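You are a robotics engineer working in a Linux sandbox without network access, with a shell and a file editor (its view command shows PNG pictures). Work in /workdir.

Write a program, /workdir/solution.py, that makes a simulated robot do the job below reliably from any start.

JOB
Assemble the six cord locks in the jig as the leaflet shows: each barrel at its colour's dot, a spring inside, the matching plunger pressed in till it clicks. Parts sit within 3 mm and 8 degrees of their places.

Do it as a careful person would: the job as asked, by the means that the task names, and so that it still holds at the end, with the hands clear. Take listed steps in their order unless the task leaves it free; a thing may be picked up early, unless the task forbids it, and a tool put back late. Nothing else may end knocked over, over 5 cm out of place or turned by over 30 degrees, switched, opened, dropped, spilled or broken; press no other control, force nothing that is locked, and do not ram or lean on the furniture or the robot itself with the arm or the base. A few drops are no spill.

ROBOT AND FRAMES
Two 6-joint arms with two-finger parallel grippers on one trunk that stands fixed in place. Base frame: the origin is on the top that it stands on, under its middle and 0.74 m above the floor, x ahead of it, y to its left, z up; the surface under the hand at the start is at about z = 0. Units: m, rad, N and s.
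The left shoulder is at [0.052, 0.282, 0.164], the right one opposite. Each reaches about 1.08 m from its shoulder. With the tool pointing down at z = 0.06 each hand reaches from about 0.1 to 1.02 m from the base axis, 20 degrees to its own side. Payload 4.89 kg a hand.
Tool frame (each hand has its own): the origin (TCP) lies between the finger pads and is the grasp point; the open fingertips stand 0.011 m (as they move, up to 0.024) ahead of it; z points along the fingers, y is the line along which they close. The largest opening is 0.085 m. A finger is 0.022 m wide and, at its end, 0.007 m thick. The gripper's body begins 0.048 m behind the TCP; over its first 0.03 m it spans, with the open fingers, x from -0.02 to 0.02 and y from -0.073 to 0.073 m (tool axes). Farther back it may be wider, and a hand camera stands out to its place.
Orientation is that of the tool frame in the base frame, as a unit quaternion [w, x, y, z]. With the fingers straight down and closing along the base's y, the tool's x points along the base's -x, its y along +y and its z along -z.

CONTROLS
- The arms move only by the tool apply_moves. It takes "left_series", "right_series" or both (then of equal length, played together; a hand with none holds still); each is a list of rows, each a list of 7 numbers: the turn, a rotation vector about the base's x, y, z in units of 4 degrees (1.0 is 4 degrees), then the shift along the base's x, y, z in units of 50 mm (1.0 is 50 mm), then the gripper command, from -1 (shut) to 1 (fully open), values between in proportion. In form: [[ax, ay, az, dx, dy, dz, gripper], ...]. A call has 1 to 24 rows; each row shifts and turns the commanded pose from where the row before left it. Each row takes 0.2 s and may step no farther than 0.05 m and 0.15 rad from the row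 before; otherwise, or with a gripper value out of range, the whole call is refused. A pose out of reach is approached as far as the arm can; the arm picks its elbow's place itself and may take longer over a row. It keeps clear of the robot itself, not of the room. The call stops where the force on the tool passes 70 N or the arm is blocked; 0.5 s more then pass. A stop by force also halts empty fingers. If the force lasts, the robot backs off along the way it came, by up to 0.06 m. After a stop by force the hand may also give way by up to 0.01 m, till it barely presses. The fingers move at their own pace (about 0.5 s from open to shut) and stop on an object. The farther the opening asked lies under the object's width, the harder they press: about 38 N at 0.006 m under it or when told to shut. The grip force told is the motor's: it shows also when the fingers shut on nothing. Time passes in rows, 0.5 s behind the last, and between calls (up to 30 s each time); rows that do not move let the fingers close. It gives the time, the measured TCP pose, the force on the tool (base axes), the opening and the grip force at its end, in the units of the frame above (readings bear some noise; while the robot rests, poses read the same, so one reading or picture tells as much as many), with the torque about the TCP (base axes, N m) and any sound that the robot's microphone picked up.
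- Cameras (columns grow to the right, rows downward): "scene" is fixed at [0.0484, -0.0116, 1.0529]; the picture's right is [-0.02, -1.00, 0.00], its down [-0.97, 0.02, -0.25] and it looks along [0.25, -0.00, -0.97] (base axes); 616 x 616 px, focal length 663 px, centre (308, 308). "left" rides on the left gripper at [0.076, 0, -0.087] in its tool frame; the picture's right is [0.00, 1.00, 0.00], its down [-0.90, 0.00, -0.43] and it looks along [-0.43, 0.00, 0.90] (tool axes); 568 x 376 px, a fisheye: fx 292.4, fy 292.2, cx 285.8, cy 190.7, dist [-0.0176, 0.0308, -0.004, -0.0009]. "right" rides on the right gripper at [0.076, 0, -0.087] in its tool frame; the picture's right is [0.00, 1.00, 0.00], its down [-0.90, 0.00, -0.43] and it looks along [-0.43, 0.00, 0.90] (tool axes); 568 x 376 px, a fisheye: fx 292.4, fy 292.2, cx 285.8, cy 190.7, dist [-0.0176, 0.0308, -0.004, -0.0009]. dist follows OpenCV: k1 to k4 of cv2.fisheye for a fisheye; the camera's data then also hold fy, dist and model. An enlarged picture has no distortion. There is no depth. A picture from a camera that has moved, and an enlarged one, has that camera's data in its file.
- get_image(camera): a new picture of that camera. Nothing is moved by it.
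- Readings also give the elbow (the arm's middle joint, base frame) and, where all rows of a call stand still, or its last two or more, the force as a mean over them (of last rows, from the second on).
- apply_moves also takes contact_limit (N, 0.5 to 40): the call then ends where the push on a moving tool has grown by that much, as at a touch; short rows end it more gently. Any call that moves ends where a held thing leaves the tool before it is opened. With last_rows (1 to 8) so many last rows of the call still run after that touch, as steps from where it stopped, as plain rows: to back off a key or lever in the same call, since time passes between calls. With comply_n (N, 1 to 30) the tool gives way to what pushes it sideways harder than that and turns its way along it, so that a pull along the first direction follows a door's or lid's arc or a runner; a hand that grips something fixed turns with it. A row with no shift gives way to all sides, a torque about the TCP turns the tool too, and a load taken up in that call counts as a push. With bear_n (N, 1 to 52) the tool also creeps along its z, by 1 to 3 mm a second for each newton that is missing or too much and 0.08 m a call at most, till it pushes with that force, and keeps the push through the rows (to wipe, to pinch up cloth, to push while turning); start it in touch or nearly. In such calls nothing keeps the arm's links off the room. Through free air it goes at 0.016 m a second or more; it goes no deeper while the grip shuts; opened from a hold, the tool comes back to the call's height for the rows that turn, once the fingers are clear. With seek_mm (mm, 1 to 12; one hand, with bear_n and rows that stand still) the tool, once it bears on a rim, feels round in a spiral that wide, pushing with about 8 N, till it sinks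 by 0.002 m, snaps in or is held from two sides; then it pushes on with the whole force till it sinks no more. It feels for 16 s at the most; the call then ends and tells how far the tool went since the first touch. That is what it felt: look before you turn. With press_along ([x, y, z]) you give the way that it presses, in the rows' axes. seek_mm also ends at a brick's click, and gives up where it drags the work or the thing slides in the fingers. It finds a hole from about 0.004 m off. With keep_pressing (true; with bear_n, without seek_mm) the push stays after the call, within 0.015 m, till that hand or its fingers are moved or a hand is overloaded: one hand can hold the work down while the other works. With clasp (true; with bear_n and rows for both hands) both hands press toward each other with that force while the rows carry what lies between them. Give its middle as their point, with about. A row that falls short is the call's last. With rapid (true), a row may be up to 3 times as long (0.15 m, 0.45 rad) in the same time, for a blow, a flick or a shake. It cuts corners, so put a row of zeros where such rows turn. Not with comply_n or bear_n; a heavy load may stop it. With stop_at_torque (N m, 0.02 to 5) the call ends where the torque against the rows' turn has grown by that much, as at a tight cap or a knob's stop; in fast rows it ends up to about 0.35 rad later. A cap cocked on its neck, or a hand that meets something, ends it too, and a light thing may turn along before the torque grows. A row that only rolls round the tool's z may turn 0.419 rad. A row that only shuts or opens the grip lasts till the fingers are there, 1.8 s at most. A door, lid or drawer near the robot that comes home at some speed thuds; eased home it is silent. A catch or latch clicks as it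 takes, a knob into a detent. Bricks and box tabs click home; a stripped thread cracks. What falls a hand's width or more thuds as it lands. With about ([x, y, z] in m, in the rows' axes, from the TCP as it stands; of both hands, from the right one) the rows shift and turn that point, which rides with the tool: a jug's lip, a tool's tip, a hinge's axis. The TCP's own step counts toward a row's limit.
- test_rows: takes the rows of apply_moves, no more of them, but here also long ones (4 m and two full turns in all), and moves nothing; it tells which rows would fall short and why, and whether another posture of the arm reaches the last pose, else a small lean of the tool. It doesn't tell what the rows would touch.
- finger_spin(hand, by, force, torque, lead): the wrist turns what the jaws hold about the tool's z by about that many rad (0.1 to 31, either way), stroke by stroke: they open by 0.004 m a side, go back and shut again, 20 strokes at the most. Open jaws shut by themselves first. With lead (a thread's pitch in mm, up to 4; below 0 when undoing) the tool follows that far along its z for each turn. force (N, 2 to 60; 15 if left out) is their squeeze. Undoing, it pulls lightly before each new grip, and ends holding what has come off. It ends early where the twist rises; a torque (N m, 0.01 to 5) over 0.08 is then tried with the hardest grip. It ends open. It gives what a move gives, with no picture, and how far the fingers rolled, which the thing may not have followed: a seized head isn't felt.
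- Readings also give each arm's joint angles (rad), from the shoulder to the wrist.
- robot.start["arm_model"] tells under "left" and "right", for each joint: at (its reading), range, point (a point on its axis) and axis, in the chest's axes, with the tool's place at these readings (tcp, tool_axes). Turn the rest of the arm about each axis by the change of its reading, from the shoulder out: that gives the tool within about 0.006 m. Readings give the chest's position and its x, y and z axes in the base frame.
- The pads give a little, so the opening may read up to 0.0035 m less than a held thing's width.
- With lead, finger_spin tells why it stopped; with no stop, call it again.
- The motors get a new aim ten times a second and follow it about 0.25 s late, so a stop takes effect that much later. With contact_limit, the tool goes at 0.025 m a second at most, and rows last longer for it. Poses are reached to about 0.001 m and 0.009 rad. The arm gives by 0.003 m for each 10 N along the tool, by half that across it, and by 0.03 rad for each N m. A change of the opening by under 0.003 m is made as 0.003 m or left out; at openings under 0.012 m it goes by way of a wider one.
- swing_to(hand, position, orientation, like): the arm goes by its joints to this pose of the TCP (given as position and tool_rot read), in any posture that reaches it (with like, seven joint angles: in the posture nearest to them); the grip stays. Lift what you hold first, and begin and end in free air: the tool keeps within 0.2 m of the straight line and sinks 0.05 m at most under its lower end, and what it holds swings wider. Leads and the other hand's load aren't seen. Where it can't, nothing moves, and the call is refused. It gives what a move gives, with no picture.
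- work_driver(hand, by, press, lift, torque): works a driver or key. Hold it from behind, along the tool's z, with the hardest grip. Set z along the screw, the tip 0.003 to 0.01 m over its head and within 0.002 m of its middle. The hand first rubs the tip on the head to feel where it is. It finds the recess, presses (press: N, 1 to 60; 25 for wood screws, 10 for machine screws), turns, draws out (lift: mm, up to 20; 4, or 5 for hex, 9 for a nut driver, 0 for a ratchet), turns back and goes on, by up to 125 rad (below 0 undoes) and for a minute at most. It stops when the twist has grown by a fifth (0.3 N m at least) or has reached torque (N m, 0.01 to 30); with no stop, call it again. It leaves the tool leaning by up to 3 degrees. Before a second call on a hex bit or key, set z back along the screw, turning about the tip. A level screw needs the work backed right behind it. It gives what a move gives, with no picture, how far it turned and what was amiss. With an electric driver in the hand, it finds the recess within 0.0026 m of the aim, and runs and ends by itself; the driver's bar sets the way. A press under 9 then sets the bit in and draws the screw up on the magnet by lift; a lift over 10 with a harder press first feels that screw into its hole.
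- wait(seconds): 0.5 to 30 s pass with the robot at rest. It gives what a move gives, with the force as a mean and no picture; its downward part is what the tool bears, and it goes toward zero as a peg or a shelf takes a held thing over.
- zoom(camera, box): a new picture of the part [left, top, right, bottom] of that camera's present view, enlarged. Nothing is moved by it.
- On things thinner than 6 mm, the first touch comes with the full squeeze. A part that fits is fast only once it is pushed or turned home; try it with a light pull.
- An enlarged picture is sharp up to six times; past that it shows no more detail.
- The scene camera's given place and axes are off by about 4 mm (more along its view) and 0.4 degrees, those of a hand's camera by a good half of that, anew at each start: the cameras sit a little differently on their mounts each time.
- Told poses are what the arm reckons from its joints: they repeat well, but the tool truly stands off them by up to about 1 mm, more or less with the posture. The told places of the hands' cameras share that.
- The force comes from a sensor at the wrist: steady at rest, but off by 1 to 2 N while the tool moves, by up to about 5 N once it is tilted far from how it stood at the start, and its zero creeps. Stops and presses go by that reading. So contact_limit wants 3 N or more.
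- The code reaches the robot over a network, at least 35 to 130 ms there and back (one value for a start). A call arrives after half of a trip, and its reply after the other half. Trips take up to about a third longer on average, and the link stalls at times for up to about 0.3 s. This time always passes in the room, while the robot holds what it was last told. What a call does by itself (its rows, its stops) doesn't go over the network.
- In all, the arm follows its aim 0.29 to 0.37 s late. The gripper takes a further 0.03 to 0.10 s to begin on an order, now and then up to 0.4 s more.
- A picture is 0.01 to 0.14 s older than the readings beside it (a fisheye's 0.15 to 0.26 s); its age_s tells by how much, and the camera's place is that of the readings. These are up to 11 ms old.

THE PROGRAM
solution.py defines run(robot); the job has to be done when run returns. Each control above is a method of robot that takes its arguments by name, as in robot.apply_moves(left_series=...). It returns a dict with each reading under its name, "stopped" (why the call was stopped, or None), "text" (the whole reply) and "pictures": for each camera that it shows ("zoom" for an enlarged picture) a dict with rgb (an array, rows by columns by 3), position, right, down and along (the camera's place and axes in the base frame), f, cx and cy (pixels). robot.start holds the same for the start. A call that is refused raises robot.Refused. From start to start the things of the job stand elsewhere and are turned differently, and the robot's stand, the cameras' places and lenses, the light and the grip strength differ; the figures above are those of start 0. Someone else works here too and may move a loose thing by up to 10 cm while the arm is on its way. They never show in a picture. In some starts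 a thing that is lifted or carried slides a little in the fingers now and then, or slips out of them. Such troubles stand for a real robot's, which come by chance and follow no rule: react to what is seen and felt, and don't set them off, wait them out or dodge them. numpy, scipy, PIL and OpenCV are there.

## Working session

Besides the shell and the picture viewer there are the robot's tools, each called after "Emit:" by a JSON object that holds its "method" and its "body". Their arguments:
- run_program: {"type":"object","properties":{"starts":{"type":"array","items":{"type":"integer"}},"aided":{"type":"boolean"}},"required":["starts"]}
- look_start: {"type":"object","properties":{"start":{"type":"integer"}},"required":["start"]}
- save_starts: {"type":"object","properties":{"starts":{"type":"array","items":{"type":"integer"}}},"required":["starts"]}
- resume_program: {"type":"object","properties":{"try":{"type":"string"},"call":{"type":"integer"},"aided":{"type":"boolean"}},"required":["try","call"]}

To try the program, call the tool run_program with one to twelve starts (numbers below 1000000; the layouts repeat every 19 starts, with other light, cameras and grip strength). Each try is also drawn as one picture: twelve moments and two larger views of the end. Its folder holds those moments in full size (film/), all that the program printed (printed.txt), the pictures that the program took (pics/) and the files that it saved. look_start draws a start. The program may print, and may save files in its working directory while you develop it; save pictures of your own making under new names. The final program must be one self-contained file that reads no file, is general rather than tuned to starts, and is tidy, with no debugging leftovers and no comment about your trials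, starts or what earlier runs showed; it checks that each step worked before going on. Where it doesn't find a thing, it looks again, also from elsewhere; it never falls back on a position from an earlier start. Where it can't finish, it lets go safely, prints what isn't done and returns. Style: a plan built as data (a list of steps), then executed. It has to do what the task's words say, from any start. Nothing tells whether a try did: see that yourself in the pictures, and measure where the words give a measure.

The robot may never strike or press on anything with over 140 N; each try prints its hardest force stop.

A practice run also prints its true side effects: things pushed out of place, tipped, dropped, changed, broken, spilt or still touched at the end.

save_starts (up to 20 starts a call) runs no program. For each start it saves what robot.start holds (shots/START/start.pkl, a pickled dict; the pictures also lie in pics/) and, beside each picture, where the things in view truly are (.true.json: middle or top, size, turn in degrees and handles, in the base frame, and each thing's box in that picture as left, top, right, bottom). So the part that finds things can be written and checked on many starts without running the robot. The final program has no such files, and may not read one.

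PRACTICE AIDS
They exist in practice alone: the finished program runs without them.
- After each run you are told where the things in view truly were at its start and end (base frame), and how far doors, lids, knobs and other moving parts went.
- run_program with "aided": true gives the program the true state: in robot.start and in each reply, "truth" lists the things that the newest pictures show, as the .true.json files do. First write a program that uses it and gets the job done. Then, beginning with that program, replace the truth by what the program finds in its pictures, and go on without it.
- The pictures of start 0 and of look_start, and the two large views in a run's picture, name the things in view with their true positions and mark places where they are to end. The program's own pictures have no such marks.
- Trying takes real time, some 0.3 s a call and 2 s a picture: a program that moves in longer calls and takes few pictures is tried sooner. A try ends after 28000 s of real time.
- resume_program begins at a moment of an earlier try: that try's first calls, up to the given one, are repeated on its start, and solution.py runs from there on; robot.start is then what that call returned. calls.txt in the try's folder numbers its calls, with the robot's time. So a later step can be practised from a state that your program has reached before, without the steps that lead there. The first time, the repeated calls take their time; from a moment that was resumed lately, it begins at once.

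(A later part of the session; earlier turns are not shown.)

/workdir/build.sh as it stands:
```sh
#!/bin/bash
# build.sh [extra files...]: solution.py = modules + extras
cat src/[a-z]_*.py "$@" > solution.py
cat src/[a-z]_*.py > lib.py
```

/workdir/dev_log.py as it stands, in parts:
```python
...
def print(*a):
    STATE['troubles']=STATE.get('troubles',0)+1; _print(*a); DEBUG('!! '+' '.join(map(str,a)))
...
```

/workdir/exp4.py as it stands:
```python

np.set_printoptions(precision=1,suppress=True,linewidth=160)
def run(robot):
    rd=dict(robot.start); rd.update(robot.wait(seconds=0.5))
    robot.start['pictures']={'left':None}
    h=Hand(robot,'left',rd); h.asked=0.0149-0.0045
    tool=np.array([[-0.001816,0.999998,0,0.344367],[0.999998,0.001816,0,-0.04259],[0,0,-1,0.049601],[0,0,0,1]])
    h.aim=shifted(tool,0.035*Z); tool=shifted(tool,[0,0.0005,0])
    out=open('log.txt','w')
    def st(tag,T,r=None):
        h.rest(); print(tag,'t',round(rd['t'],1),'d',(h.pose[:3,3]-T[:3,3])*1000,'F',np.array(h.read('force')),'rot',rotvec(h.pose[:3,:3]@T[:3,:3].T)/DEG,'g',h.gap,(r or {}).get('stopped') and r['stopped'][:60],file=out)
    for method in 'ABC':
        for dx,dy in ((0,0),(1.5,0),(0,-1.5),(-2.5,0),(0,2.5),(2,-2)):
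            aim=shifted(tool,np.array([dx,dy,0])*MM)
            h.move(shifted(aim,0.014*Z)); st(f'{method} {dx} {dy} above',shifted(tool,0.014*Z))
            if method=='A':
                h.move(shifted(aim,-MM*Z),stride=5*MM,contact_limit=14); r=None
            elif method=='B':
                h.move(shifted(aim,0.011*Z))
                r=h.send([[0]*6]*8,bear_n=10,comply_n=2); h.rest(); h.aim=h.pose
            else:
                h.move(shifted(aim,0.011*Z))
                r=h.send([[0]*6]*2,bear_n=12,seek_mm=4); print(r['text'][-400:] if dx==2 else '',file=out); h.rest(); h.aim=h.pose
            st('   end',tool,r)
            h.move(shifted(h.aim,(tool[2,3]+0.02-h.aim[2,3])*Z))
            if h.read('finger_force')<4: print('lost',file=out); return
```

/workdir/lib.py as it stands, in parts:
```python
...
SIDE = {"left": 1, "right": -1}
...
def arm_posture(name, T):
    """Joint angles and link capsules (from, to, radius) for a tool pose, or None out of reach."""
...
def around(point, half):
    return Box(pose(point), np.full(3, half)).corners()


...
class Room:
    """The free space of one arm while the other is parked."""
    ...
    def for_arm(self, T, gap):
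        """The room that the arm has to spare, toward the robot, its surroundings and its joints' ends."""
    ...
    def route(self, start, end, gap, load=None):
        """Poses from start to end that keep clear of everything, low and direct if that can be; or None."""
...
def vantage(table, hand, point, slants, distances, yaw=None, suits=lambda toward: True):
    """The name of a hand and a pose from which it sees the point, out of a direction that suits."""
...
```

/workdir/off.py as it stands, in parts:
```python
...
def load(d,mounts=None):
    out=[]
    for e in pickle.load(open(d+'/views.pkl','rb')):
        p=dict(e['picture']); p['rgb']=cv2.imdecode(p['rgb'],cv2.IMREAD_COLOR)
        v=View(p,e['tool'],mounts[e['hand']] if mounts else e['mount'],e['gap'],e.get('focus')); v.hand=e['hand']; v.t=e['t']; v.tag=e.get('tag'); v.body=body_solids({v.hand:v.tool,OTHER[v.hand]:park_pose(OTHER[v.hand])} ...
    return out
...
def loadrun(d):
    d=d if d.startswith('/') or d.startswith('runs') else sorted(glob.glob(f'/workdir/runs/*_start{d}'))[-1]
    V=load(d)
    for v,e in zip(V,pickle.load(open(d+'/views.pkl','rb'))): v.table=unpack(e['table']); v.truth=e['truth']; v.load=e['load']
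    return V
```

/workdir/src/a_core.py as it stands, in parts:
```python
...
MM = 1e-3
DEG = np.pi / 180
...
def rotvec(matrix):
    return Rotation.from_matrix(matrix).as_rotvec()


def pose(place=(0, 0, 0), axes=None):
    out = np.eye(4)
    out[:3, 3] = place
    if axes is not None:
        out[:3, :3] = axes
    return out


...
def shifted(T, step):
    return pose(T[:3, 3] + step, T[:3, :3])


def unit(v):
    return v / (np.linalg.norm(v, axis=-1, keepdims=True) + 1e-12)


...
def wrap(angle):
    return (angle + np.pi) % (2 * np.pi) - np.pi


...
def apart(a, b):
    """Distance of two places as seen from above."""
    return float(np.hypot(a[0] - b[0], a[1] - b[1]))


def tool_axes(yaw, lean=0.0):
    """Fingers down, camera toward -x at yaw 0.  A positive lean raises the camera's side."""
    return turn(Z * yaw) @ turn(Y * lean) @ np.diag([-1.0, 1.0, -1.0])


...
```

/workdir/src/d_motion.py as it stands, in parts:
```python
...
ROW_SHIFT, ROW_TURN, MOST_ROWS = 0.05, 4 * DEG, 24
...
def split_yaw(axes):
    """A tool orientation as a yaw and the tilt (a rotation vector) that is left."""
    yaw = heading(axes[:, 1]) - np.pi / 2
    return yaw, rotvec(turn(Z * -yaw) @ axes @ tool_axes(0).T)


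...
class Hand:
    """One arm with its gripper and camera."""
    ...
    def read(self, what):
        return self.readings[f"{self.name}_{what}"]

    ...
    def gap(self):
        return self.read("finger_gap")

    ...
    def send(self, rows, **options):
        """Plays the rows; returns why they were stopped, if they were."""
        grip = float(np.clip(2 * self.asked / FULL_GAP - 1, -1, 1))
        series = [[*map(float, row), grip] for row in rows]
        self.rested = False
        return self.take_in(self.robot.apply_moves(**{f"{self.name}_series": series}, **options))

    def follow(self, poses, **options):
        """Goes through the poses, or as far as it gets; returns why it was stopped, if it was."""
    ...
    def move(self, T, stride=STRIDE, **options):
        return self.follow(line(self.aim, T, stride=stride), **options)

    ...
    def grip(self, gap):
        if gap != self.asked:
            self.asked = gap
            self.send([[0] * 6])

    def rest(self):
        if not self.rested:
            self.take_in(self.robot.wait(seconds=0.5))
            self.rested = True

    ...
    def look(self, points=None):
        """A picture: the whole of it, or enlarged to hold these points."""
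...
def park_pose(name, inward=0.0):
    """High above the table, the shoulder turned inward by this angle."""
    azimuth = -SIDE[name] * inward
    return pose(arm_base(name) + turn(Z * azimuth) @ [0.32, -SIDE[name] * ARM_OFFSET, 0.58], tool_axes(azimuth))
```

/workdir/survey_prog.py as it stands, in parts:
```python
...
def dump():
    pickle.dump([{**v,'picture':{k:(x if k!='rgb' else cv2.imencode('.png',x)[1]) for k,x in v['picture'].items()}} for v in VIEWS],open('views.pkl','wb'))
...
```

```bash
cd /workdir; cut -c1-170 runs/017_start15/log.txt | grep -v '^ ' | head -230
```

```text
[9 v0 c6] mount [0.7 1.8 1.5] 0.90
[10 v2 c9] mount [-3.8 -2.2  4.6] 0.92
[54 v14 c46] jig [-0.5  0.3  0. ] [321.2  69.6   0. ] 0.1 1.00
[54 v14 c46] survey 10 views 18 parts racks 2 tray True lacking []
[54 v14 c46] yellow barrel for 0 at [350.9 376.6  17.2] left c0.4 72/0>-90/-0 
[61 v15 c50] refit [0.6 2.1 0. ] 8 q 0.98
[68 v15 c55] grip gap 14.7 of 14.9 F 19.9 off [-1.   0.  -0.4]
[77 v16 c60] held [-0.1  0.  -0.2] [-0.   0.7  0.6] share 0.96
[77 v16 c60] seat [-0.2  0.2 -0. ] share 1.00
[81 v16 c63] lower short 0.0 of 10.0 at [ 0.5 -0.2  0.4]
[86 v17 c68] top barrel share 1.00 off 0.4 1
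[86 v17 c68] content 0 yellow due barrel dark 0.16 ring -0.2 rim 145
[86 v17 c68] yellow barrel for 1 at [392.2 328.   17.2] left c0.5 90/0>-90/-0 
[96 v18 c73] refit [0.3 2.3 0. ] 7 q 0.96
[103 v18 c78] grip gap 14.7 of 14.9 F 20.3 off [-0.2 -0.   0.8]
[114 v19 c83] held [-0.2  0.2 -0.1] [-0.   0.3  2. ] share 0.86
[114 v19 c83] seat [-0.   0.1 -0. ] share 1.00
[118 v19 c86] lower short 7.4 of 10.0 at [ 0.2 -0.9  7.4]
[137 v19 c88] sought at [-0.8 -0.2 -0.2]
[144 v20 c94] top barrel share 1.00 off 0.5 0
[144 v20 c94] content 1 yellow due barrel dark 0.16 ring -0.2 rim 134
[144 v20 c94] blue barrel for 2 at [399.2 418.2  17.2] left c0.5 -72/0>-90/-0 
[150 v21 c98] refit [ 0.6  0.9 -0. ] -2 q 1.00
[157 v21 c103] grip gap 14.7 of 14.9 F 20.3 off [-0.2  0.  -0.4]
[163 v22 c107] held [ 0.2 -0.1  0.2] [-0.  -0.3  1.4] share 1.00
[163 v22 c107] seat [ 0.1  0.2 -0. ] share 1.00
[167 v22 c110] lower short 0.0 of 10.0 at [-0.3 -0.2  0.1]
[172 v23 c115] top barrel share 0.95 off 0.7 2
[172 v23 c115] content 2 blue due barrel dark 0.12 ring -0.5 rim 122
[172 v23 c115] blue barrel for 3 at [346.3 333.4  17.2] left c0.5 90/0>-90/-0 
[182 v24 c120] refit [1.2 0.7 0. ] -1 q 1.00
[189 v24 c125] grip gap 14.7 of 14.9 F 20.4 off [-0.7 -0.   1.7]
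[190 v24 c126] !! barrel into seat 4: it is not in the fingers
[227 v33 c156] survey 9 views 15 parts racks 2 tray True lacking []
[236 v34 c161] >> apply_moves heard=None stopped=stopped in row 6 (left hand): the held thing left the tool
[239 v34 c162] !! barrel into seat 4: the arm fell short
[251 v36 c169] inspect blue barrel -> blue barrel [581.6 449.9  13.2] axis [ 0.  0. 10.] x [-8.1  5.9  0. ] q 0.00
[251 v36 c169] !! barrel into seat 4: the blue barrel is not where it seemed to be
[292 v46 c200] survey 10 views 15 parts racks 2 tray True lacking []
[307 v48 c207] inspect blue barrel -> blue barrel [501.2 533.2   7.5] axis [-0.6 10.   0.1] x [-9.7 -0.6  2.4] q 0.97
[316 v49 c211] hollow 11 53
[316 v49 c211] blue barrel for 3 at [501.2 533.2   7.5] left c3.5 94/0>-90/-0 STAGE
[325 v49 c214] !! barrel into seat 4: the arm fell short
[334 v51 c220] inspect blue barrel -> blue barrel [500.8 532.9   7.4] axis [-0.5 10.   0. ] x [-9.9 -0.5  1.3] q 0.95
[338 v52 c223] hollow 9 52
[338 v52 c223] blue barrel for 3 at [500.8 532.9   7.4] left c3.5 -87/0>-90/-0 STAGE
[344 v53 c227] refit [-0.1  0.5 -0. ] 0 q 0.98
[350 v53 c232] grip gap 19.5 of 20.0 F 16.5 off [ 0.4 -0.   0.4]
[368 v55 c244] inspect blue barrel -> blue barrel [427.7 219.9   7.7] axis [-0.1 10.  -0. ] x [-9.9 -0.1 -1.2] q 0.98
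[378 v56 c248] hollow 10 43
[378 v56 c248] blue barrel for 3 at [427.7 219.9   7.7] left c2.9 90/50>7/-40 
[383 v57 c252] refit [ 0.7 -0.5 -0. ] -0 q 0.97
[390 v57 c257] grip gap 19.9 of 19.9 F 17.2 off [-1.1  0.   0.5]
[396 v58 c261] held [0.3 0.1 0.5] [-0.  -0.7  1.8] share 1.00
[396 v58 c261] seat [0.7 0.2 0. ] share 1.00
[400 v58 c264] lower short 10.0 of 10.0 at [ 1.1 -0.9 10. ]
[400 v58 c265] >> apply_moves heard=None stopped=stopped in row 2 (left hand): it sank and bears again, or is held from two sides
[405 v58 c266] sought at [-0.1 -0.4  0.1]
[411 v59 c271] top barrel share 0.91 off 0.3 2
[411 v59 c271] content 3 blue due barrel dark 0.12 ring -0.2 rim 97
[411 v59 c271] red barrel for 4 at [353.8 422.4  17.2] left c0.5 72/0>-90/-0 
[417 v60 c275] refit [ 1.4  1.3 -0. ] -0 q 1.00
[424 v60 c280] grip gap 14.7 of 14.9 F 20.4 off [-0.2 -0.   0.5]
[431 v61 c284] held [-0.1 -0.  -0.1] [-0.   0.3  1.3] share 1.00
[431 v61 c284] seat [ 0.2  0.1 -0. ] share 1.00
[435 v61 c287] lower short 0.0 of 10.0 at [-0.3 -0.1 -0.2]
[440 v62 c292] top barrel share 1.00 off 0.6 2
[440 v62 c292] content 4 red due barrel dark 0.12 ring -0.8 rim 125
[440 v62 c292] red barrel for 5 at [395.5 373.5  17.2] left c0.5 90/0>-90/-0 
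[449 v63 c297] refit [0.6 1.8 0. ] 4 q 0.97
[457 v63 c302] grip gap 14.7 of 14.9 F 20.7 off [-1.4  0.   0.5]
[465 v64 c307] held [0.1 0.  0. ] [-0.   0.5  0.4] share 0.97
[465 v64 c307] seat [ 0.3  0.1 -0. ] share 1.00
[469 v64 c310] lower short 0.0 of 10.0 at [ 0.1 -0.2  0.1]
[474 v65 c315] top barrel share 1.00 off 0.6 1
[474 v65 c315] content 5 red due barrel dark 0.11 ring -0.7 rim 121
[474 v65 c315] steel spring for 0 at [154.2 176.    8. ] left c0.8 -90/10>-90/10 
[479 v66 c319] refit [ 0.9 -1.4 -0. ] -0 q 0.90
[486 v66 c324] grip gap 7.6 of 8.0 F 36.1 off [0.7 0.  0.2]
[491 v67 c328] held [-1.2  0.1 -0.9] [0.  0.3 0.1] share 0.30
[491 v67 c328] seat [0.  0.3 0. ] share 0.87
[495 v67 c331] lower short 0.0 of 8.0 at [ 0.4 -0.5  0.3]
[500 v68 c336] top barrel share 1.00 off 0.5 0
[500 v68 c336] content 0 yellow due spring dark 0.09 ring 5.1 rim 135
[500 v68 c336] steel spring for 1 at [137.7  70.3   8. ] left c0.7 -90/0>-90/-0 
[505 v69 c340] refit [ 1.6  0.9 -0. ] -0 q 0.88
[512 v69 c345] grip gap 7.6 of 8.0 F 35.9 off [-0.1  0.   0.4]
[517 v70 c349] held [-0.4  0.1 -0.4] [ 0.   0.9 -0. ] share 0.20
[517 v70 c349] seat [-0.1  0.3 -0. ] share 1.00
[521 v70 c352] lower short 0.0 of 8.0 at [ 0.5 -1.1 -0.3]
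[525 v71 c357] top barrel share 1.00 off 0.3 0
[525 v71 c357] content 1 yellow due spring dark 0.11 ring 3.8 rim 137
[525 v71 c357] steel spring for 2 at [111.4  61.2   8. ] left c0.8 -90/0>-90/-0 
[530 v72 c361] refit [ 1.6  0.8 -0. ] -0 q 0.88
[537 v72 c366] grip gap 7.1 of 8.0 F 36.6 off [ 1.  -0.   0.6]
[542 v73 c370] held [0. 0. 0.] [-0.   0.1 -0. ] share 0.31
[542 v73 c370] seat [-0.1  0.3 -0. ] share 0.84
[546 v73 c373] lower short 0.0 of 8.0 at [ 0.5 -1.3  0.4]
[551 v74 c378] top barrel share 0.97 off 0.8 2
[551 v74 c378] content 2 blue due spring dark 0.12 ring 3.8 rim 122
[551 v74 c378] steel spring for 3 at [134.3   8.1   8. ] left c1.0 -135/0>-90/-0 
[557 v75 c382] refit [ 1.5  0.9 -0. ] -0 q 0.84
[564 v75 c387] grip gap 7.1 of 8.0 F 35.6 off [ 0.4 -0.   0.5]
[569 v76 c391] held [0.2 0.1 0.1] [-0.   0.1 -0.1] share 0.29
[569 v76 c391] seat [ 0.2  0.2 -0. ] share 0.84
[573 v76 c394] lower short 0.0 of 8.0 at [-0.2 -0.9  0.1]
[577 v77 c399] top barrel share 0.83 off 0.3 2
[577 v77 c399] content 3 blue due spring dark 0.13 ring 5.9 rim 129
[577 v77 c399] steel spring for 4 at [293.8 136.9   8. ] left c0.9 -45/0>-90/-0 
[583 v78 c403] refit [ 0.1 -1.9 -0. ] -0 q 0.95
[590 v78 c408] grip gap 7.6 of 8.0 F 35.9 off [0.9 0.  0.4]
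[595 v79 c412] held [-1.2 -0.  -1. ] [-0.   0.6  0. ] share 0.35
[595 v79 c412] seat [ 0.2  0.4 -0. ] share 0.88
[599 v79 c415] lower short 0.0 of 8.0 at [-0.  -1.3 -0. ]
[604 v80 c420] top barrel share 1.00 off 0.5 2
[604 v80 c420] content 4 red due spring dark 0.09 ring 4.7 rim 117
[604 v80 c420] steel spring for 5 at [177.7 -61.9   8. ] right c0.9 90/0>90/0 
[614 v81 c425] refit [ 2.6  0.8 -0. ] -0 q 0.94
[622 v81 c430] grip gap 7.1 of 8.0 F 36.4 off [-0.4 -0.   0.8]
[627 v82 c434] held [-0.3  0.  -0.2] [-0.  -0.1  0. ] share 0.33
[627 v82 c434] seat [ 1.   0.7 -0. ] share 0.86
[631 v82 c437] lower short 0.0 of 8.0 at [-0.4 -0.4  0.9]
[642 v83 c443] top barrel share 1.00 off 0.8 1
[642 v83 c443] content 5 red due spring dark 0.13 ring 5.4 rim 91
[642 v83 c443] yellow plunger for 0 at [ 254.3 -275.8   16.5] left c1.0 -90/0>-90/-0 
[651 v84 c448] refit [-1.7  0.9 -0. ] -8 q 1.00
[658 v84 c453] grip gap 14.7 of 14.9 F 23.0 off [ 1.5 -0.   1.5]
[663 v85 c457] held [-0.2 -0.1  0.2] [ 0.   1.1 -0.2] share 0.98
[663 v85 c457] seat [-0.2  0.4  0. ] share 0.92
[667 v85 c460] lower short 0.0 of 8.0 at [ 0.3 -1.4  1.7]
[672 v86 c465] top barrel share 0.39 off 0.8 4
[672 v86 c465] content 0 yellow due plunger dark 1.05 ring -0.1 rim 135
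[672 v86 c465] top plunger share 1.00 off 0.2 1
[679 v87 c470] !! plunger into seat 2: the arm fell short
[687 v89 c476] inspect yellow plunger -> yellow plunger [402.  -46.4   6.9] axis [8.4 5.1 1.7] x [-5.   8.6 -1.1] q 0.97
[687 v89 c476] yellow plunger for 1 at [402.  -46.4   6.9] left c2.7 31/30>7/-50 
[694 v90 c480] refit [-0.1 -0.5 -0. ] -0 q 0.98
[702 v90 c485] grip gap 19.5 of 19.9 F 24.8 off [-0.2  0.   1.2]
[707 v91 c489] held [0.3 0.1 0.3] [-0.   0.3  1.3] share 0.95
[707 v91 c489] seat [1.1 0.1 0. ] share 1.00
[711 v91 c492] lower short 0.0 of 8.0 at [ 0.1 -0.2  0.5]
[717 v92 c497] top barrel share 0.33 off 0.6 6
[717 v92 c497] content 1 yellow due plunger dark 1.00 ring 0.1 rim 124
[717 v92 c497] top plunger share 1.00 off 0.3 3
[724 v94 c503] inspect blue plunger -> blue plunger [321.7 -91.8   9.3] axis [ 9.  -2.7  3.5] x [2.4 9.6 1.3] q 0.93
[724 v94 c503] blue plunger for 2 at [321.7 -91.8   9.3] right c3.7 73/0>90/0 STAGE
[739 v95 c508] refit [ 0.6  0.2 -0. ] -0 q 0.97
[745 v95 c513] grip gap 19.5 of 25.2 F 1.6 off [-0.4  0.   1.6]
[745 v95 c513] !! plunger into seat 3: it is not in the fingers
[785 v105 c546] survey 10 views 4 parts racks 2 tray True lacking []
[798 v107 c553] inspect blue plunger -> blue plunger [ 454.9 -213.8    6.8] axis [2.5 9.5 1.7] x [-9.7  2.6 -0.2] q 0.97
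[798 v107 c553] blue plunger for 2 at [ 454.9 -213.8    6.8] right c2.4 75/35>1/-45 
[806 v108 c557] refit [-0.6  0.2 -0. ] 0 q 0.95
[813 v108 c562] grip gap 19.5 of 19.9 F 24.1 off [-0.9  0.   0.4]
[820 v109 c566] held [ 0.8 -0.   0.4] [-0.  -0.2  2.4] share 0.86
[820 v109 c566] seat [1.1 0.  0. ] share 1.00
[824 v109 c569] lower short 8.0 of 8.0 at [ 1.  -1.8  8. ]
[824 v109 c570] >> apply_moves heard=None stopped=stopped in row 2 (right hand): it sank and bears again, or is held from two sides
[830 v109 c571] sought at [-0.3  0.2 -0.2]
[836 v110 c576] top barrel share 0.53 off 0.4 2
[836 v110 c576] content 2 blue due plunger dark 1.01 ring 0.0 rim 152
[836 v110 c576] top plunger share 1.00 off 1.2 8
[843 v112 c582] inspect blue plunger -> blue plunger [326.8 -93.1   9. ] axis [ 8.4 -2.9  4.5] x [2.7 9.6 1.3] q 0.93
[843 v112 c582] blue plunger for 3 at [326.8 -93.1   9. ] right c3.3 -109/0>0/-0 STAGE
[852 v113 c586] refit [-0.6 -0.8  0. ] 1 q 0.98
[858 v113 c591] grip gap 19.5 of 25.3 F 0.8 off [-0.  -0.   1.2]
[858 v113 c591] !! plunger into seat 4: it is not in the fingers
[898 v123 c624] survey 10 views 3 parts racks 2 tray True lacking []
[909 v125 c630] inspect blue plunger -> blue plunger [329.1 -95.   10. ] axis [ 8.4 -2.9  4.5] x [2.7 9.6 1. ] q 0.94
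[909 v125 c630] blue plunger for 3 at [329.1 -95.   10. ] right c4.6 71/30>90/30 STAGE
[924 v126 c635] refit [ 0.8  0.5 -0. ] -1 q 0.98
[931 v126 c640] grip gap 19.5 of 25.3 F 9.8 off [-0.3 -0.   3. ]
[931 v126 c640] !! plunger into seat 4: it has turned in the fingers
[931 v126 c641] >> apply_moves heard=None stopped=stopped in row 3 (right hand): the held thing left the tool
[970 v136 c673] survey 10 views 3 parts racks 2 tray True lacking []
[980 v137 c678] !! plunger into seat 4: the arm fell short
[988 v139 c684] inspect blue plunger -> blue plunger [ 333.2 -106.5    7.5] axis [ 9.2 -3.5  1.5] x [2.8 8.9 3.6] q 0.94
[988 v139 c684] blue plunger for 3 at [ 333.2 -106.5    7.5] right c4.7 -21/50>-21/-31 
[1002 v140 c689] refit [ 1.2 -0.5  0. ] 0 q 0.97
[1006 v140 c692] !! plunger into seat 4: the fingers met something 2 mm too early
Traceback (most recent call last):
<run_path>.Trouble: the fingers met something 2 mm too early

During handling of the above exception, another exception occurred:

Traceback (most recent call last):
RuntimeError: dev guard

real 746 cpu 39
```

```bash
cd /workdir
cat > /tmp/a.py <<'E'
exec(open('off.py').read())
V=loadrun('runs/017_start15')
np.set_printoptions(precision=2,linewidth=200)
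class H: pass
def rep(name,a,b,tb,gap):
    r=Room(tb,name).route(a,b,gap); print(name,len(r))
    R=Room(tb,name)
    for T in [a]+r: y,t=split_yaw(T[:3,:3]); print('  ',(T[:3,3]*1000).round(),round(wrap(y)/DEG),(t/DEG).round(),arm_posture(name,T)[0],round(R.for_arm(T,gap)*1000))
    return r
out=[]
for k,colour in ((87,'yellow'),(137,'blue')):
    v=V[k]; tb=v.table; part=min(tb.parts,key=lambda p:apart(p.place,v.focus))
    h=H(); h.name=v.hand; h.aim=v.tool; h.gap=v.gap
    name,T=vantage(tb,h,part.place,np.array([25,-25,12,35])*DEG,[0.21,0.27,0.35],suits=lambda toward: toward @ unit(v.eye - part.place) < 0.77)
    print(k,v.hand,name)
    out.append((v.hand,v.tool,rep(v.hand,v.tool,T if name==v.hand else park_pose(v.hand),tb,v.gap)))
pickle.dump(out,open('/tmp/routes.pkl','wb'))
E
python3 /tmp/a.py; sed -n '212,216p;468,472p;676,679p' runs/017_start15/calls.txt
```

```text
87 left left
left 10
   [401. -54. 130.] -90 [ -0. -12.   0.] [ 0.64  0.25  1.92  2.3   1.4  -0.92] 27
   [401. -66. 123.] -90 [-0. -5.  0.] [ 0.7   0.31  1.82  2.19  1.5  -0.87] 27
   [401. -79. 117.] -90 [-0.  2. -0.] [ 0.76  0.38  1.71  2.07  1.6  -0.81] 27
   [401. -92. 111.] -90 [-0.  9. -0.] [ 0.81  0.46  1.6   1.94  1.68 -0.76] 27
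   [ 401. -105.  104.] -90 [-0. 17. -0.] [ 0.85  0.54  1.47  1.8   1.76 -0.7 ] 27
   [ 401. -118.   98.] -90 [-0. 24. -0.] [ 0.89  0.64  1.34  1.64  1.83 -0.64] 27
   [ 401. -130.   91.] -90 [-0. 31. -0.] [ 0.92  0.74  1.19  1.48  1.89 -0.58] 27
   [ 401. -143.   85.] -90 [-0. 38. -0.] [ 0.95  0.85  1.02  1.3   1.94 -0.51] 27
   [ 401. -143.   85.] -90 [ 0. 38. -0.] [ 0.95  0.85  1.02  1.3   1.94 -0.51] 27
   [ 401. -143.   82.] -90 [ 0. 38. -0.] [ 0.95  0.85  1.02  1.31  1.94 -0.51] 27
   [ 401. -143.   82.] -90 [ 0. 38. -0.] [ 0.95  0.85  1.02  1.31  1.94 -0.51] 27
137 left left
left 12
   [ 341. -107.  126.] 0 [ -0. -12.   0.] [0.92 0.32 1.84 2.29 1.73 0.91] 27
   [ 348. -115.  121.] -5 [-0. -6.  0.] [0.89 0.35 1.78 2.21 1.65 0.8 ] 27
   [ 355. -122.  117.] -10 [-0. -1.  0.] [0.86 0.39 1.71 2.11 1.58 0.68] 27
   [ 361. -130.  112.] -15 [-0.  5. -0.] [0.83 0.44 1.63 2.   1.52 0.57] 27
   [ 368. -137.  108.] -20 [-0. 10. -0.] [0.82 0.51 1.52 1.87 1.49 0.47] 27
   [ 375. -145.  103.] -25 [-0. 16. -0.] [0.81 0.58 1.41 1.73 1.47 0.37] 27
   [ 382. -152.   99.] -30 [-0. 21. -0.] [0.81 0.66 1.27 1.58 1.46 0.27] 27
   [ 389. -159.   94.] -35 [-0. 27. -0.] [0.82 0.75 1.12 1.42 1.48 0.19] 27
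   [ 395. -167.   90.] -40 [-0. 32. -0.] [0.83 0.86 0.95 1.25 1.5  0.11] 27
   [ 402. -174.   85.] -45 [-0. 38. -0.] [0.84 0.98 0.75 1.07 1.54 0.04] 27
   [ 402. -174.   85.] -45 [ 0. 38. -0.] [0.84 0.98 0.75 1.07 1.54 0.04] 27
   [ 402. -174.   82.] -45 [ 0. 38. -0.] [0.84 0.98 0.75 1.07 1.54 0.04] 27
   [ 402. -174.   82.] -45 [ 0. 38. -0.] [0.84 0.98 0.75 1.07 1.54 0.04] 27
212 318.7 s apply_moves
213 324.3 s apply_moves
214 325.4 s wait
215 327.2 s apply_moves
216 328.3 s wait
468 674.8 s zoom
469 677.6 s apply_moves
470 678.7 s wait
471 681.5 s apply_moves
472 682.6 s wait
676 976.2 s zoom
677 979.4 s apply_moves
678 980.5 s wait
679 983.2 s apply_moves
```

```bash
cd /workdir && python3 - <<'E'
import pickle,numpy as np
R=pickle.load(open('/tmp/routes.pkl','rb'))
data=[(n,np.round(a,5).tolist(),[np.round(T,5).tolist() for T in r]) for n,a,r in R]
open('exp5.py','w').write('\n\nDATA='+repr(data)+'''
np.set_printoptions(precision=1,suppress=True,linewidth=160)
def run(robot):
    rd=dict(robot.start); H={n:Hand(robot,n,rd) for n in SIDE}; out=open('log.txt','w')
    for h in H.values(): h.move(shifted(h.aim,0.1*Z)); h.move(park_pose(h.name))
    fix=lambda T:pose(np.array(T)[:3,3],Rotation.from_matrix(np.array(T)[:3,:3]).as_matrix())
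    for n,a,r in DATA:
        h=H[n]; a=fix(a); r=[fix(T) for T in r]
        h.move(pose((0.33,0.0,0.25),a[:3,:3])); h.move(a); h.rest()
        way=[h.aim,*r]
        h.send([[*rotvec(b[:3,:3]@a[:3,:3].T)/ROW_TURN,*(b[:3,3]-a[:3,3])/ROW_SHIFT] for a,b in zip(way,way[1:])]); h.aim=r[-1]
        print(rd['text'],file=out)
        for k in range(4):
            print((h.pose-r[-1])[:3,3]*1000,rotvec(h.pose[:3,:3]@r[-1][:3,:3].T)/DEG,file=out); h.rested=False; h.rest()
        h.move(shifted(h.aim,0.1*Z))
    rng=np.random.default_rng(0)
    for k in range(14):
        T=pose((rng.uniform(0.15,0.4),rng.uniform(-0.05,0.2),0.1),tool_axes(rng.uniform(-1.5,0)))
        h.move(shifted(T,0.02*Z)); h.move(T,stride=3*MM,contact_limit=4); h.rest(); s=''
        for j in range(4):
            e=(h.pose-T)[:3,3]; s+=f'{e*1000} {np.linalg.norm(e)*1000:.1f} | '
            if np.linalg.norm(e)<0.6*MM: break
            h.move(shifted(h.aim,-e)); h.rest()
        print(s,file=out)
''')
E
./build.sh exp5.py
```

```text
(no output)
```

Emit:
{"method": "run_program", "body": {"starts": [15], "aided": true}}

```text
start 15: the program ran to its end; ended at 171 s after 122 calls; force stops 0; side effects: none; picture: runs/018_start15/film.png
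truly, at the start (base frame, m): red barrel middle [0.396, 0.375, 0.018], turned -87.0 degrees; small spring middle [0.156, 0.174, 0.008], turned 178.0 degrees; red barrel middle [0.355, 0.424, 0.018], turned -109.0 degrees; small spring middle [0.136, 0.009, 0.008], turned -89.0 degrees; blue barrel middle [0.348, 0.334, 0.018], turned -92.0 degrees; small spring middle [0.294, 0.135, 0.008], turned -37.0 degrees; blue barrel middle [0.4, 0.42, 0.018], turned -75.0 degrees; small spring middle [0.14, 0.071, 0.008], turned 54.0 degrees; yellow barrel middle [0.351, 0.379, 0.018], turned -101.0 degrees; small spring middle [0.18, -0.061, 0.008], turned -161.0 degrees; yellow barrel middle [0.393, 0.33, 0.018], turned -84.0 degrees; small spring middle [0.114, 0.061, 0.008], turned 16.0 degrees; red plunger middle [0.259, -0.231, 0.017], turned -98.0 degrees; red plunger middle [0.518, -0.207, 0.007], turned -112.0 degrees; blue plunger middle [0.322, -0.092, 0.008], turned 76.0 degrees; blue plunger middle [0.454, -0.214, 0.007], turned 164.0 degrees
truly, at the end (base frame, m): red barrel middle [0.396, 0.375, 0.018], turned -87.0 degrees; red barrel middle [0.355, 0.424, 0.018], turned -109.0 degrees; blue barrel middle [0.348, 0.334, 0.018], turned -92.0 degrees; small spring middle [0.294, 0.135, 0.008], turned -37.0 degrees; blue barrel middle [0.4, 0.42, 0.018], turned -75.0 degrees; yellow barrel middle [0.351, 0.379, 0.018], turned -101.0 degrees; small spring middle [0.18, -0.061, 0.008], turned -161.0 degrees; yellow barrel middle [0.393, 0.33, 0.018], turned -84.0 degrees; red plunger middle [0.259, -0.231, 0.017], turned -98.0 degrees; red plunger middle [0.518, -0.207, 0.007], turned -112.0 degrees; blue plunger middle [0.322, -0.092, 0.008], turned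 76.0 degrees; blue plunger middle [0.454, -0.214, 0.007], turned 164.0 degrees; yellow plunger middle [0.253, -0.275, 0.017], turned -98.0 degrees; yellow plunger middle [0.403, -0.047, 0.007], turned 120.0 degrees; spring holder middle [0.245, 0.07, 0.007], turned -90.0 degrees; barrel tray middle [0.374, 0.377, 0.006], turned -95.0 degrees
```

```bash
cd /workdir && cut -c1-260 runs/018_start15/log.txt | grep -v '^right\|^chest'
```

```text
t: 16.1
left_position: [0.4007, -0.1429, 0.0811]
left_tool_rot: [-0.23, 0.669, 0.669, 0.228]
left_force: [0.1, 2.6, -0.9]
left_torque: [-0.23, 0.03, -0.01]
left_finger_gap: 0.0853
left_finger_force: 0.2
left_joint angles: [0.953, 0.85, 0.0, 1.03, 1.314, 1.932, -0.511]
left_elbow: [0.2391, 0.156, 0.445]
left joints allow a turn about the tool's z of: [2.443, -3.491]
[-0.2  0.3 -0.6] [-0.2  0.2  0.2]
[-0.1  0.3 -0.5] [-0.3  0.1  0.2]
[-0.1  0.3 -0.5] [-0.3  0.1  0.2]
[-0.1  0.3 -0.5] [-0.3  0.1  0.2]
t: 31.4
left_position: [0.4011, -0.1739, 0.0828]
left_tool_rot: [-0.301, 0.361, 0.874, 0.125]
left_force: [0.0, 2.7, -0.5]
left_torque: [-0.32, 0.01, 0.14]
left_finger_gap: 0.0853
left_finger_force: 0.2
left_joint angles: [0.841, 0.983, 0.0, 0.754, 1.072, 1.538, 0.044]
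left_elbow: [0.291, 0.1518, 0.4002]
left joints allow a turn about the tool's z of: [2.967, -2.967]
[-1.2  0.3  1.1] [ 0.1 -0.   0. ]
[-1.2  0.3  1.2] [ 0.1 -0.   0. ]
[-1.2  0.3  1.2] [ 0.1 -0.   0. ]
[-1.2  0.3  1.2] [ 0.1 -0.   0. ]
[-1.   0.6  0.4] 1.2 | [-0.1  0.2  0.6] 0.6 | [ 0.2 -0.  -0.7] 0.7 | [-0.5 -0.7  0.5] 1.0 | 
[-1.7  0.4  0.3] 1.8 | [ 0.1 -0.4  0.5] 0.7 | [ 0.6  0.5 -0.7] 1.0 | [-0.7  0.2  0.5] 0.9 | 
[-1.5  0.8 -0.1] 1.7 | [-0.8  0.3  0.1] 0.8 | [ 0.4 -0.7  0. ] 0.8 | [ 0.4 -0.7  0. ] 0.8 | 
[-1.2  0.9 -0.3] 1.5 | [-0.6 -0.6 -0.2] 0.8 | [-0.3  0.2 -0.3] 0.5 | 
[-1.   0.6 -0.9] 1.4 | [-0.1  0.1  0.2] 0.2 | 
[-0.3  0.6 -1.2] 1.4 | [-0.8 -0.4 -0.4] 1.0 | [ 0.4  0.1 -0.3] 0.5 | 
[-1.1  0.5 -1.5] 1.9 | [-0.2 -0.1  0.2] 0.3 | 
[-0.7  0.2 -2. ] 2.1 | [0.2 0.2 0.3] 0.4 | 
[-0.7  0.6 -2.5] 2.7 | [ 0.2  0.2 -0.5] 0.6 | 
[-0.2 -0.4  0.5] 0.7 | [-0.2 -0.4  0.5] 0.7 | [ 0.2  0.5 -0.6] 0.8 | [-0.2 -0.4  0.4] 0.6 | 
[-0.1 -0.7  0.3] 0.8 | [ 0.3  0.2 -0.8] 0.9 | [0.2 0.2 0.1] 0.3 | 
[-0.5 -0.3 -0.1] 0.6 | 
[-0.1 -0.8 -0.3] 0.8 | [ 0.3  0.  -0.5] 0.6 | [-0.7  0.5  0.5] 1.0 | [0.2 0.3 0.4] 0.6 | 
[ 0.3 -0.4 -0.9] 1.0 | [ 0.2 -0.4  0.1] 0.4 | 
```

```bash
cd /workdir && cat > exp5.py <<'E'


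np.set_printoptions(precision=1,suppress=True,linewidth=200)
def run(robot):
    rd=dict(robot.start); H={n:Hand(robot,n,rd) for n in SIDE}; out=open('log.txt','w')
    Hand.is_at=lambda s,T:True
    for h in H.values(): h.move(shifted(h.aim,0.1*Z)); h.move(park_pose(h.name))
    h=H['left']; A=pose((0.3,0.1,0.1),tool_axes(0)); h.move(A); rng=np.random.default_rng(0)
    for mode in ('plain','wait','turn','limit','grip','small','look'):
        s=[]
        for k in range(7):
            B=pose(A[:3,3]+rng.uniform(-0.03,0.03,3),tool_axes(rng.uniform(-1.5,1.5),rng.uniform(-.5,.5)) if mode=='turn' else A[:3,:3])
            h.move(B)
            if mode=='wait': h.rest()
            if mode=='limit': h.move(shifted(B,-0.012*Z),stride=3*MM,contact_limit=4)
            if mode=='grip': h.grip(0.02+0.01*(k%2))
            if mode=='small': h.move(shifted(B,0.5*MM*X))
            if mode=='look': h.look(around(h.pose[:3,3],0.02))
            h.move(A)
            s.append(str((h.pose-A)[:3,3]*1000))
        print(mode,*s,rotvec(h.pose[:3,:3]@A[:3,:3].T)/DEG,file=out)
E
./build.sh exp5.py
```

```text
(no output)
```

Emit:
{"method": "run_program", "body": {"starts": [15], "aided": true}}

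```text
start 15: the program ran to its end; ended at 163 s after 145 calls; force stops 0; side effects: none; picture: runs/019_start15/film.png
truly, at the start (base frame, m): red barrel middle [0.396, 0.375, 0.018], turned -87.0 degrees; small spring middle [0.156, 0.174, 0.008], turned 178.0 degrees; red barrel middle [0.355, 0.424, 0.018], turned -109.0 degrees; small spring middle [0.136, 0.009, 0.008], turned -89.0 degrees; blue barrel middle [0.348, 0.334, 0.018], turned -92.0 degrees; small spring middle [0.294, 0.135, 0.008], turned -37.0 degrees; blue barrel middle [0.4, 0.42, 0.018], turned -75.0 degrees; small spring middle [0.14, 0.071, 0.008], turned 54.0 degrees; yellow barrel middle [0.351, 0.379, 0.018], turned -101.0 degrees; small spring middle [0.18, -0.061, 0.008], turned -161.0 degrees; yellow barrel middle [0.393, 0.33, 0.018], turned -84.0 degrees; small spring middle [0.114, 0.061, 0.008], turned 16.0 degrees; red plunger middle [0.259, -0.231, 0.017], turned -98.0 degrees; red plunger middle [0.518, -0.207, 0.007], turned -112.0 degrees; blue plunger middle [0.322, -0.092, 0.008], turned 76.0 degrees; blue plunger middle [0.454, -0.214, 0.007], turned 164.0 degrees
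truly, at the end (base frame, m): red barrel middle [0.396, 0.375, 0.018], turned -87.0 degrees; red barrel middle [0.355, 0.424, 0.018], turned -109.0 degrees; blue barrel middle [0.348, 0.334, 0.018], turned -92.0 degrees; small spring middle [0.294, 0.135, 0.008], turned -37.0 degrees; blue barrel middle [0.4, 0.42, 0.018], turned -75.0 degrees; yellow barrel middle [0.351, 0.379, 0.018], turned -101.0 degrees; small spring middle [0.18, -0.061, 0.008], turned -161.0 degrees; yellow barrel middle [0.393, 0.33, 0.018], turned -84.0 degrees; red plunger middle [0.259, -0.231, 0.017], turned -98.0 degrees; red plunger middle [0.518, -0.207, 0.007], turned -112.0 degrees; blue plunger middle [0.322, -0.092, 0.008], turned 76.0 degrees; blue plunger middle [0.454, -0.214, 0.007], turned 164.0 degrees; yellow plunger middle [0.253, -0.275, 0.017], turned -98.0 degrees; yellow plunger middle [0.403, -0.047, 0.007], turned 120.0 degrees; spring holder middle [0.245, 0.07, 0.007], turned -90.0 degrees; leaflet middle [0.59, 0.121, 0.133], turned -92.0 degrees
```

```bash
cd /workdir && cat runs/019_start15/log.txt
```

```text
plain [ 0.6 -0.2  0. ] [ 0.2  0.  -0.6] [0.3 0.1 0.3] [ 0.2  0.3 -0.1] [ 0.2  0.5 -0.1] [ 0.6 -0.1 -0.2] [ 0.2  0.1 -0.4] [-0.1  0.   0. ]
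wait [ 0.9  0.  -0.6] [ 0.1  0.2 -0.5] [ 0.1 -0.9 -0.2] [ 0.4 -0.5  0.4] [ 0.8 -0.4  0. ] [-0.6 -0.4 -0.5] [ 0.1 -0.3 -0.7] [0. 0. 0.]
turn [ 0.7 -0.3 -0.2] [-0.2 -0.8 -0.5] [ 0.3 -0.7  0.1] [ 0.5  0.  -0.2] [ 0.1 -0.4 -0.4] [ 0.8 -0.3 -0.1] [ 0.2 -0.4 -0.1] [-0.2  0.1  0.1]
limit [ 0.  -0.5 -0.1] [ 0.5 -0.3 -0.9] [ 0.2 -0.1 -0.5] [0.4 0.1 0.3] [ 0.   0.  -0.4] [ 0.3 -0.5  0. ] [ 0.2  0.1 -0.6] [ 0.  -0.1  0. ]
grip [ 0.8 -0.3  0.3] [ 0.5 -0.3 -0.1] [ 0.8 -0.2 -0.5] [ 1.  -0.1 -1. ] [ 0.1  0.1 -0.6] [ 0.4 -0.1 -0.3] [ 1.1 -0.2 -0.6] [ 0.  -0.1  0. ]
small [ 0.2  0.2 -0.1] [-0.1  0.1 -0.1] [-0.1 -0.1 -0.2] [ 0.8  0.3 -0.2] [ 0.4  0.2 -0.6] [ 0.5  0.1 -0.3] [ 0.5 -0.1  0.2] [ 0.2 -0.1  0. ]
look [ 0.7 -0.3  0. ] [ 0.5 -0.2  0.3] [ 0.3 -0.1 -0.4] [-0.3  0.2 -0.5] [0.8 0.  0. ] [0.5 0.1 0.1] [ 0.6 -0.3 -0.2] [-0.1 -0.1  0. ]
```

```bash
cd /workdir && cat > exp5.py <<'E'


np.set_printoptions(precision=1,suppress=True,linewidth=200)
def run(robot):
    rd=dict(robot.start); H={n:Hand(robot,n,rd) for n in SIDE}; out=open('log.txt','w')
    Hand.is_at=lambda s,T:True
    for h in H.values(): h.move(shifted(h.aim,0.1*Z)); h.move(park_pose(h.name))
    h=H['left']; A=pose((0.3,0.1,0.15),tool_axes(0)); h.move(A); rng=np.random.default_rng(0)
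    for mode in ('rows24','limit+wait','fix','fix+wait','far','longturn','twocalls'):
        s=[]
        for k in range(6):
            B=pose(A[:3,3]+rng.uniform(-0.03,0.03,3),A[:3,:3])
            if mode=='rows24': h.follow([shifted(A,(j+1)*0.02449*0.05*X) for j in range(24)])
            elif mode=='far': h.move(pose(A[:3,3]+[0.1,rng.uniform(-0.2,0.2),0],tool_axes(-1))); h.move(pose(A[:3,3]+[-0.1,0.05,0.1],tool_axes(0.5)))
            elif mode=='longturn': h.move(pose(B[:3,3],tool_axes(rng.uniform(-1.5,1.5),0.6))); h.move(pose(B[:3,3],tool_axes(rng.uniform(-1.5,1.5),-0.4)))
            else: h.move(B)
            if mode=='limit+wait': h.move(shifted(B,-0.02*Z),stride=3*MM,contact_limit=4); h.rest()
            if mode.startswith('fix'):
                h.move(shifted(B,np.array([0.5,-0.6,0.9])*MM))
                if mode=='fix+wait': h.rest()
            if mode=='twocalls': h.move(shifted(B,0.25*Z)); h.move(B,stride=0.008)
            h.move(A)
            s.append(str((h.pose-A)[:3,3]*1000))
        print(mode,*s,rotvec(h.pose[:3,:3]@A[:3,:3].T)/DEG,file=out)
E
./build.sh exp5.py
```

```text
(no output)
```

Emit:
{"method": "run_program", "body": {"starts": [15], "aided": true}}

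```text
start 15: the program ran to its end; ended at 273 s after 149 calls; force stops 0; side effects: none; picture: runs/020_start15/film.png
truly, at the start (base frame, m): red barrel middle [0.396, 0.375, 0.018], turned -87.0 degrees; small spring middle [0.156, 0.174, 0.008], turned 178.0 degrees; red barrel middle [0.355, 0.424, 0.018], turned -109.0 degrees; small spring middle [0.136, 0.009, 0.008], turned -89.0 degrees; blue barrel middle [0.348, 0.334, 0.018], turned -92.0 degrees; small spring middle [0.294, 0.135, 0.008], turned -37.0 degrees; blue barrel middle [0.4, 0.42, 0.018], turned -75.0 degrees; small spring middle [0.14, 0.071, 0.008], turned 54.0 degrees; yellow barrel middle [0.351, 0.379, 0.018], turned -101.0 degrees; small spring middle [0.18, -0.061, 0.008], turned -161.0 degrees; yellow barrel middle [0.393, 0.33, 0.018], turned -84.0 degrees; small spring middle [0.114, 0.061, 0.008], turned 16.0 degrees; red plunger middle [0.259, -0.231, 0.017], turned -98.0 degrees; red plunger middle [0.518, -0.207, 0.007], turned -112.0 degrees; blue plunger middle [0.322, -0.092, 0.008], turned 76.0 degrees; blue plunger middle [0.454, -0.214, 0.007], turned 164.0 degrees
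truly, at the end (base frame, m): red barrel middle [0.396, 0.375, 0.018], turned -87.0 degrees; red barrel middle [0.355, 0.424, 0.018], turned -109.0 degrees; blue barrel middle [0.348, 0.334, 0.018], turned -92.0 degrees; small spring middle [0.294, 0.135, 0.008], turned -37.0 degrees; blue barrel middle [0.4, 0.42, 0.018], turned -75.0 degrees; yellow barrel middle [0.351, 0.379, 0.018], turned -101.0 degrees; small spring middle [0.18, -0.061, 0.008], turned -161.0 degrees; yellow barrel middle [0.393, 0.33, 0.018], turned -84.0 degrees; red plunger middle [0.259, -0.231, 0.017], turned -98.0 degrees; red plunger middle [0.518, -0.207, 0.007], turned -112.0 degrees; blue plunger middle [0.322, -0.092, 0.008], turned 76.0 degrees; blue plunger middle [0.454, -0.214, 0.007], turned 164.0 degrees; yellow plunger middle [0.253, -0.275, 0.017], turned -98.0 degrees; yellow plunger middle [0.403, -0.047, 0.007], turned 120.0 degrees; spring holder middle [0.245, 0.07, 0.007], turned -90.0 degrees; leaflet middle [0.59, 0.121, 0.133], turned -92.0 degrees
```

```bash
cd /workdir && cat runs/020_start15/log.txt
```

```text
rows24 [-0.8  0.3  0.4] [-1.1  0.   0. ] [-1.9 -0.2  0.2] [-2.5  0.   0.4] [-3.5  0.4  0.1] [-3.8  0.4  0.8] [ 0.  -0.1  0. ]
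limit+wait [-4.1 -0.1  0.1] [-4.3 -0.1 -0.4] [-3.3  0.2 -0.1] [-4.2  0.3 -1.2] [-3.6 -0.1 -0.7] [-4.5  0.1 -1.4] [ 0.  -0.1  0. ]
fix [-4.4 -0.1 -1.5] [-4.  -0.2 -1.6] [-4.  -0.3 -1.9] [-4.1 -0.4 -1.1] [-3.8 -0.5 -1.8] [-4.4  0.1 -1.1] [0.1 0.1 0. ]
fix+wait [-4.2  0.  -1.4] [-4.  -0.2 -1.3] [-3.9 -0.2 -1.3] [-4.  -0.3 -1. ] [-4.2 -0.7 -1.5] [-4.1  0.4 -1.5] [0.1 0.2 0. ]
far [-4.3  0.9 -2. ] [-4.6  0.8 -1.3] [-5.   1.  -1.3] [-4.5  0.9 -0.9] [-5.1  0.8 -0.8] [-5.1  1.2 -1.1] [ 0.   0.3 -0.2]
longturn [-5.4  1.  -0.6] [-4.8  1.1 -0.7] [-4.8  0.5 -0.8] [-4.4  1.   0.1] [-4.5  0.4  0.5] [-4.2  0.8 -0.2] [ 0.1 -0.1 -0.3]
twocalls [-5.3  0.5  0. ] [-4.5  0.3  0.2] [-5.5  0.5  1.2] [-4.6  0.5  0.8] [-4.6  0.9  1. ] [-5.1  0.6  1.7] [ 0.2 -0.1 -0.3]
```

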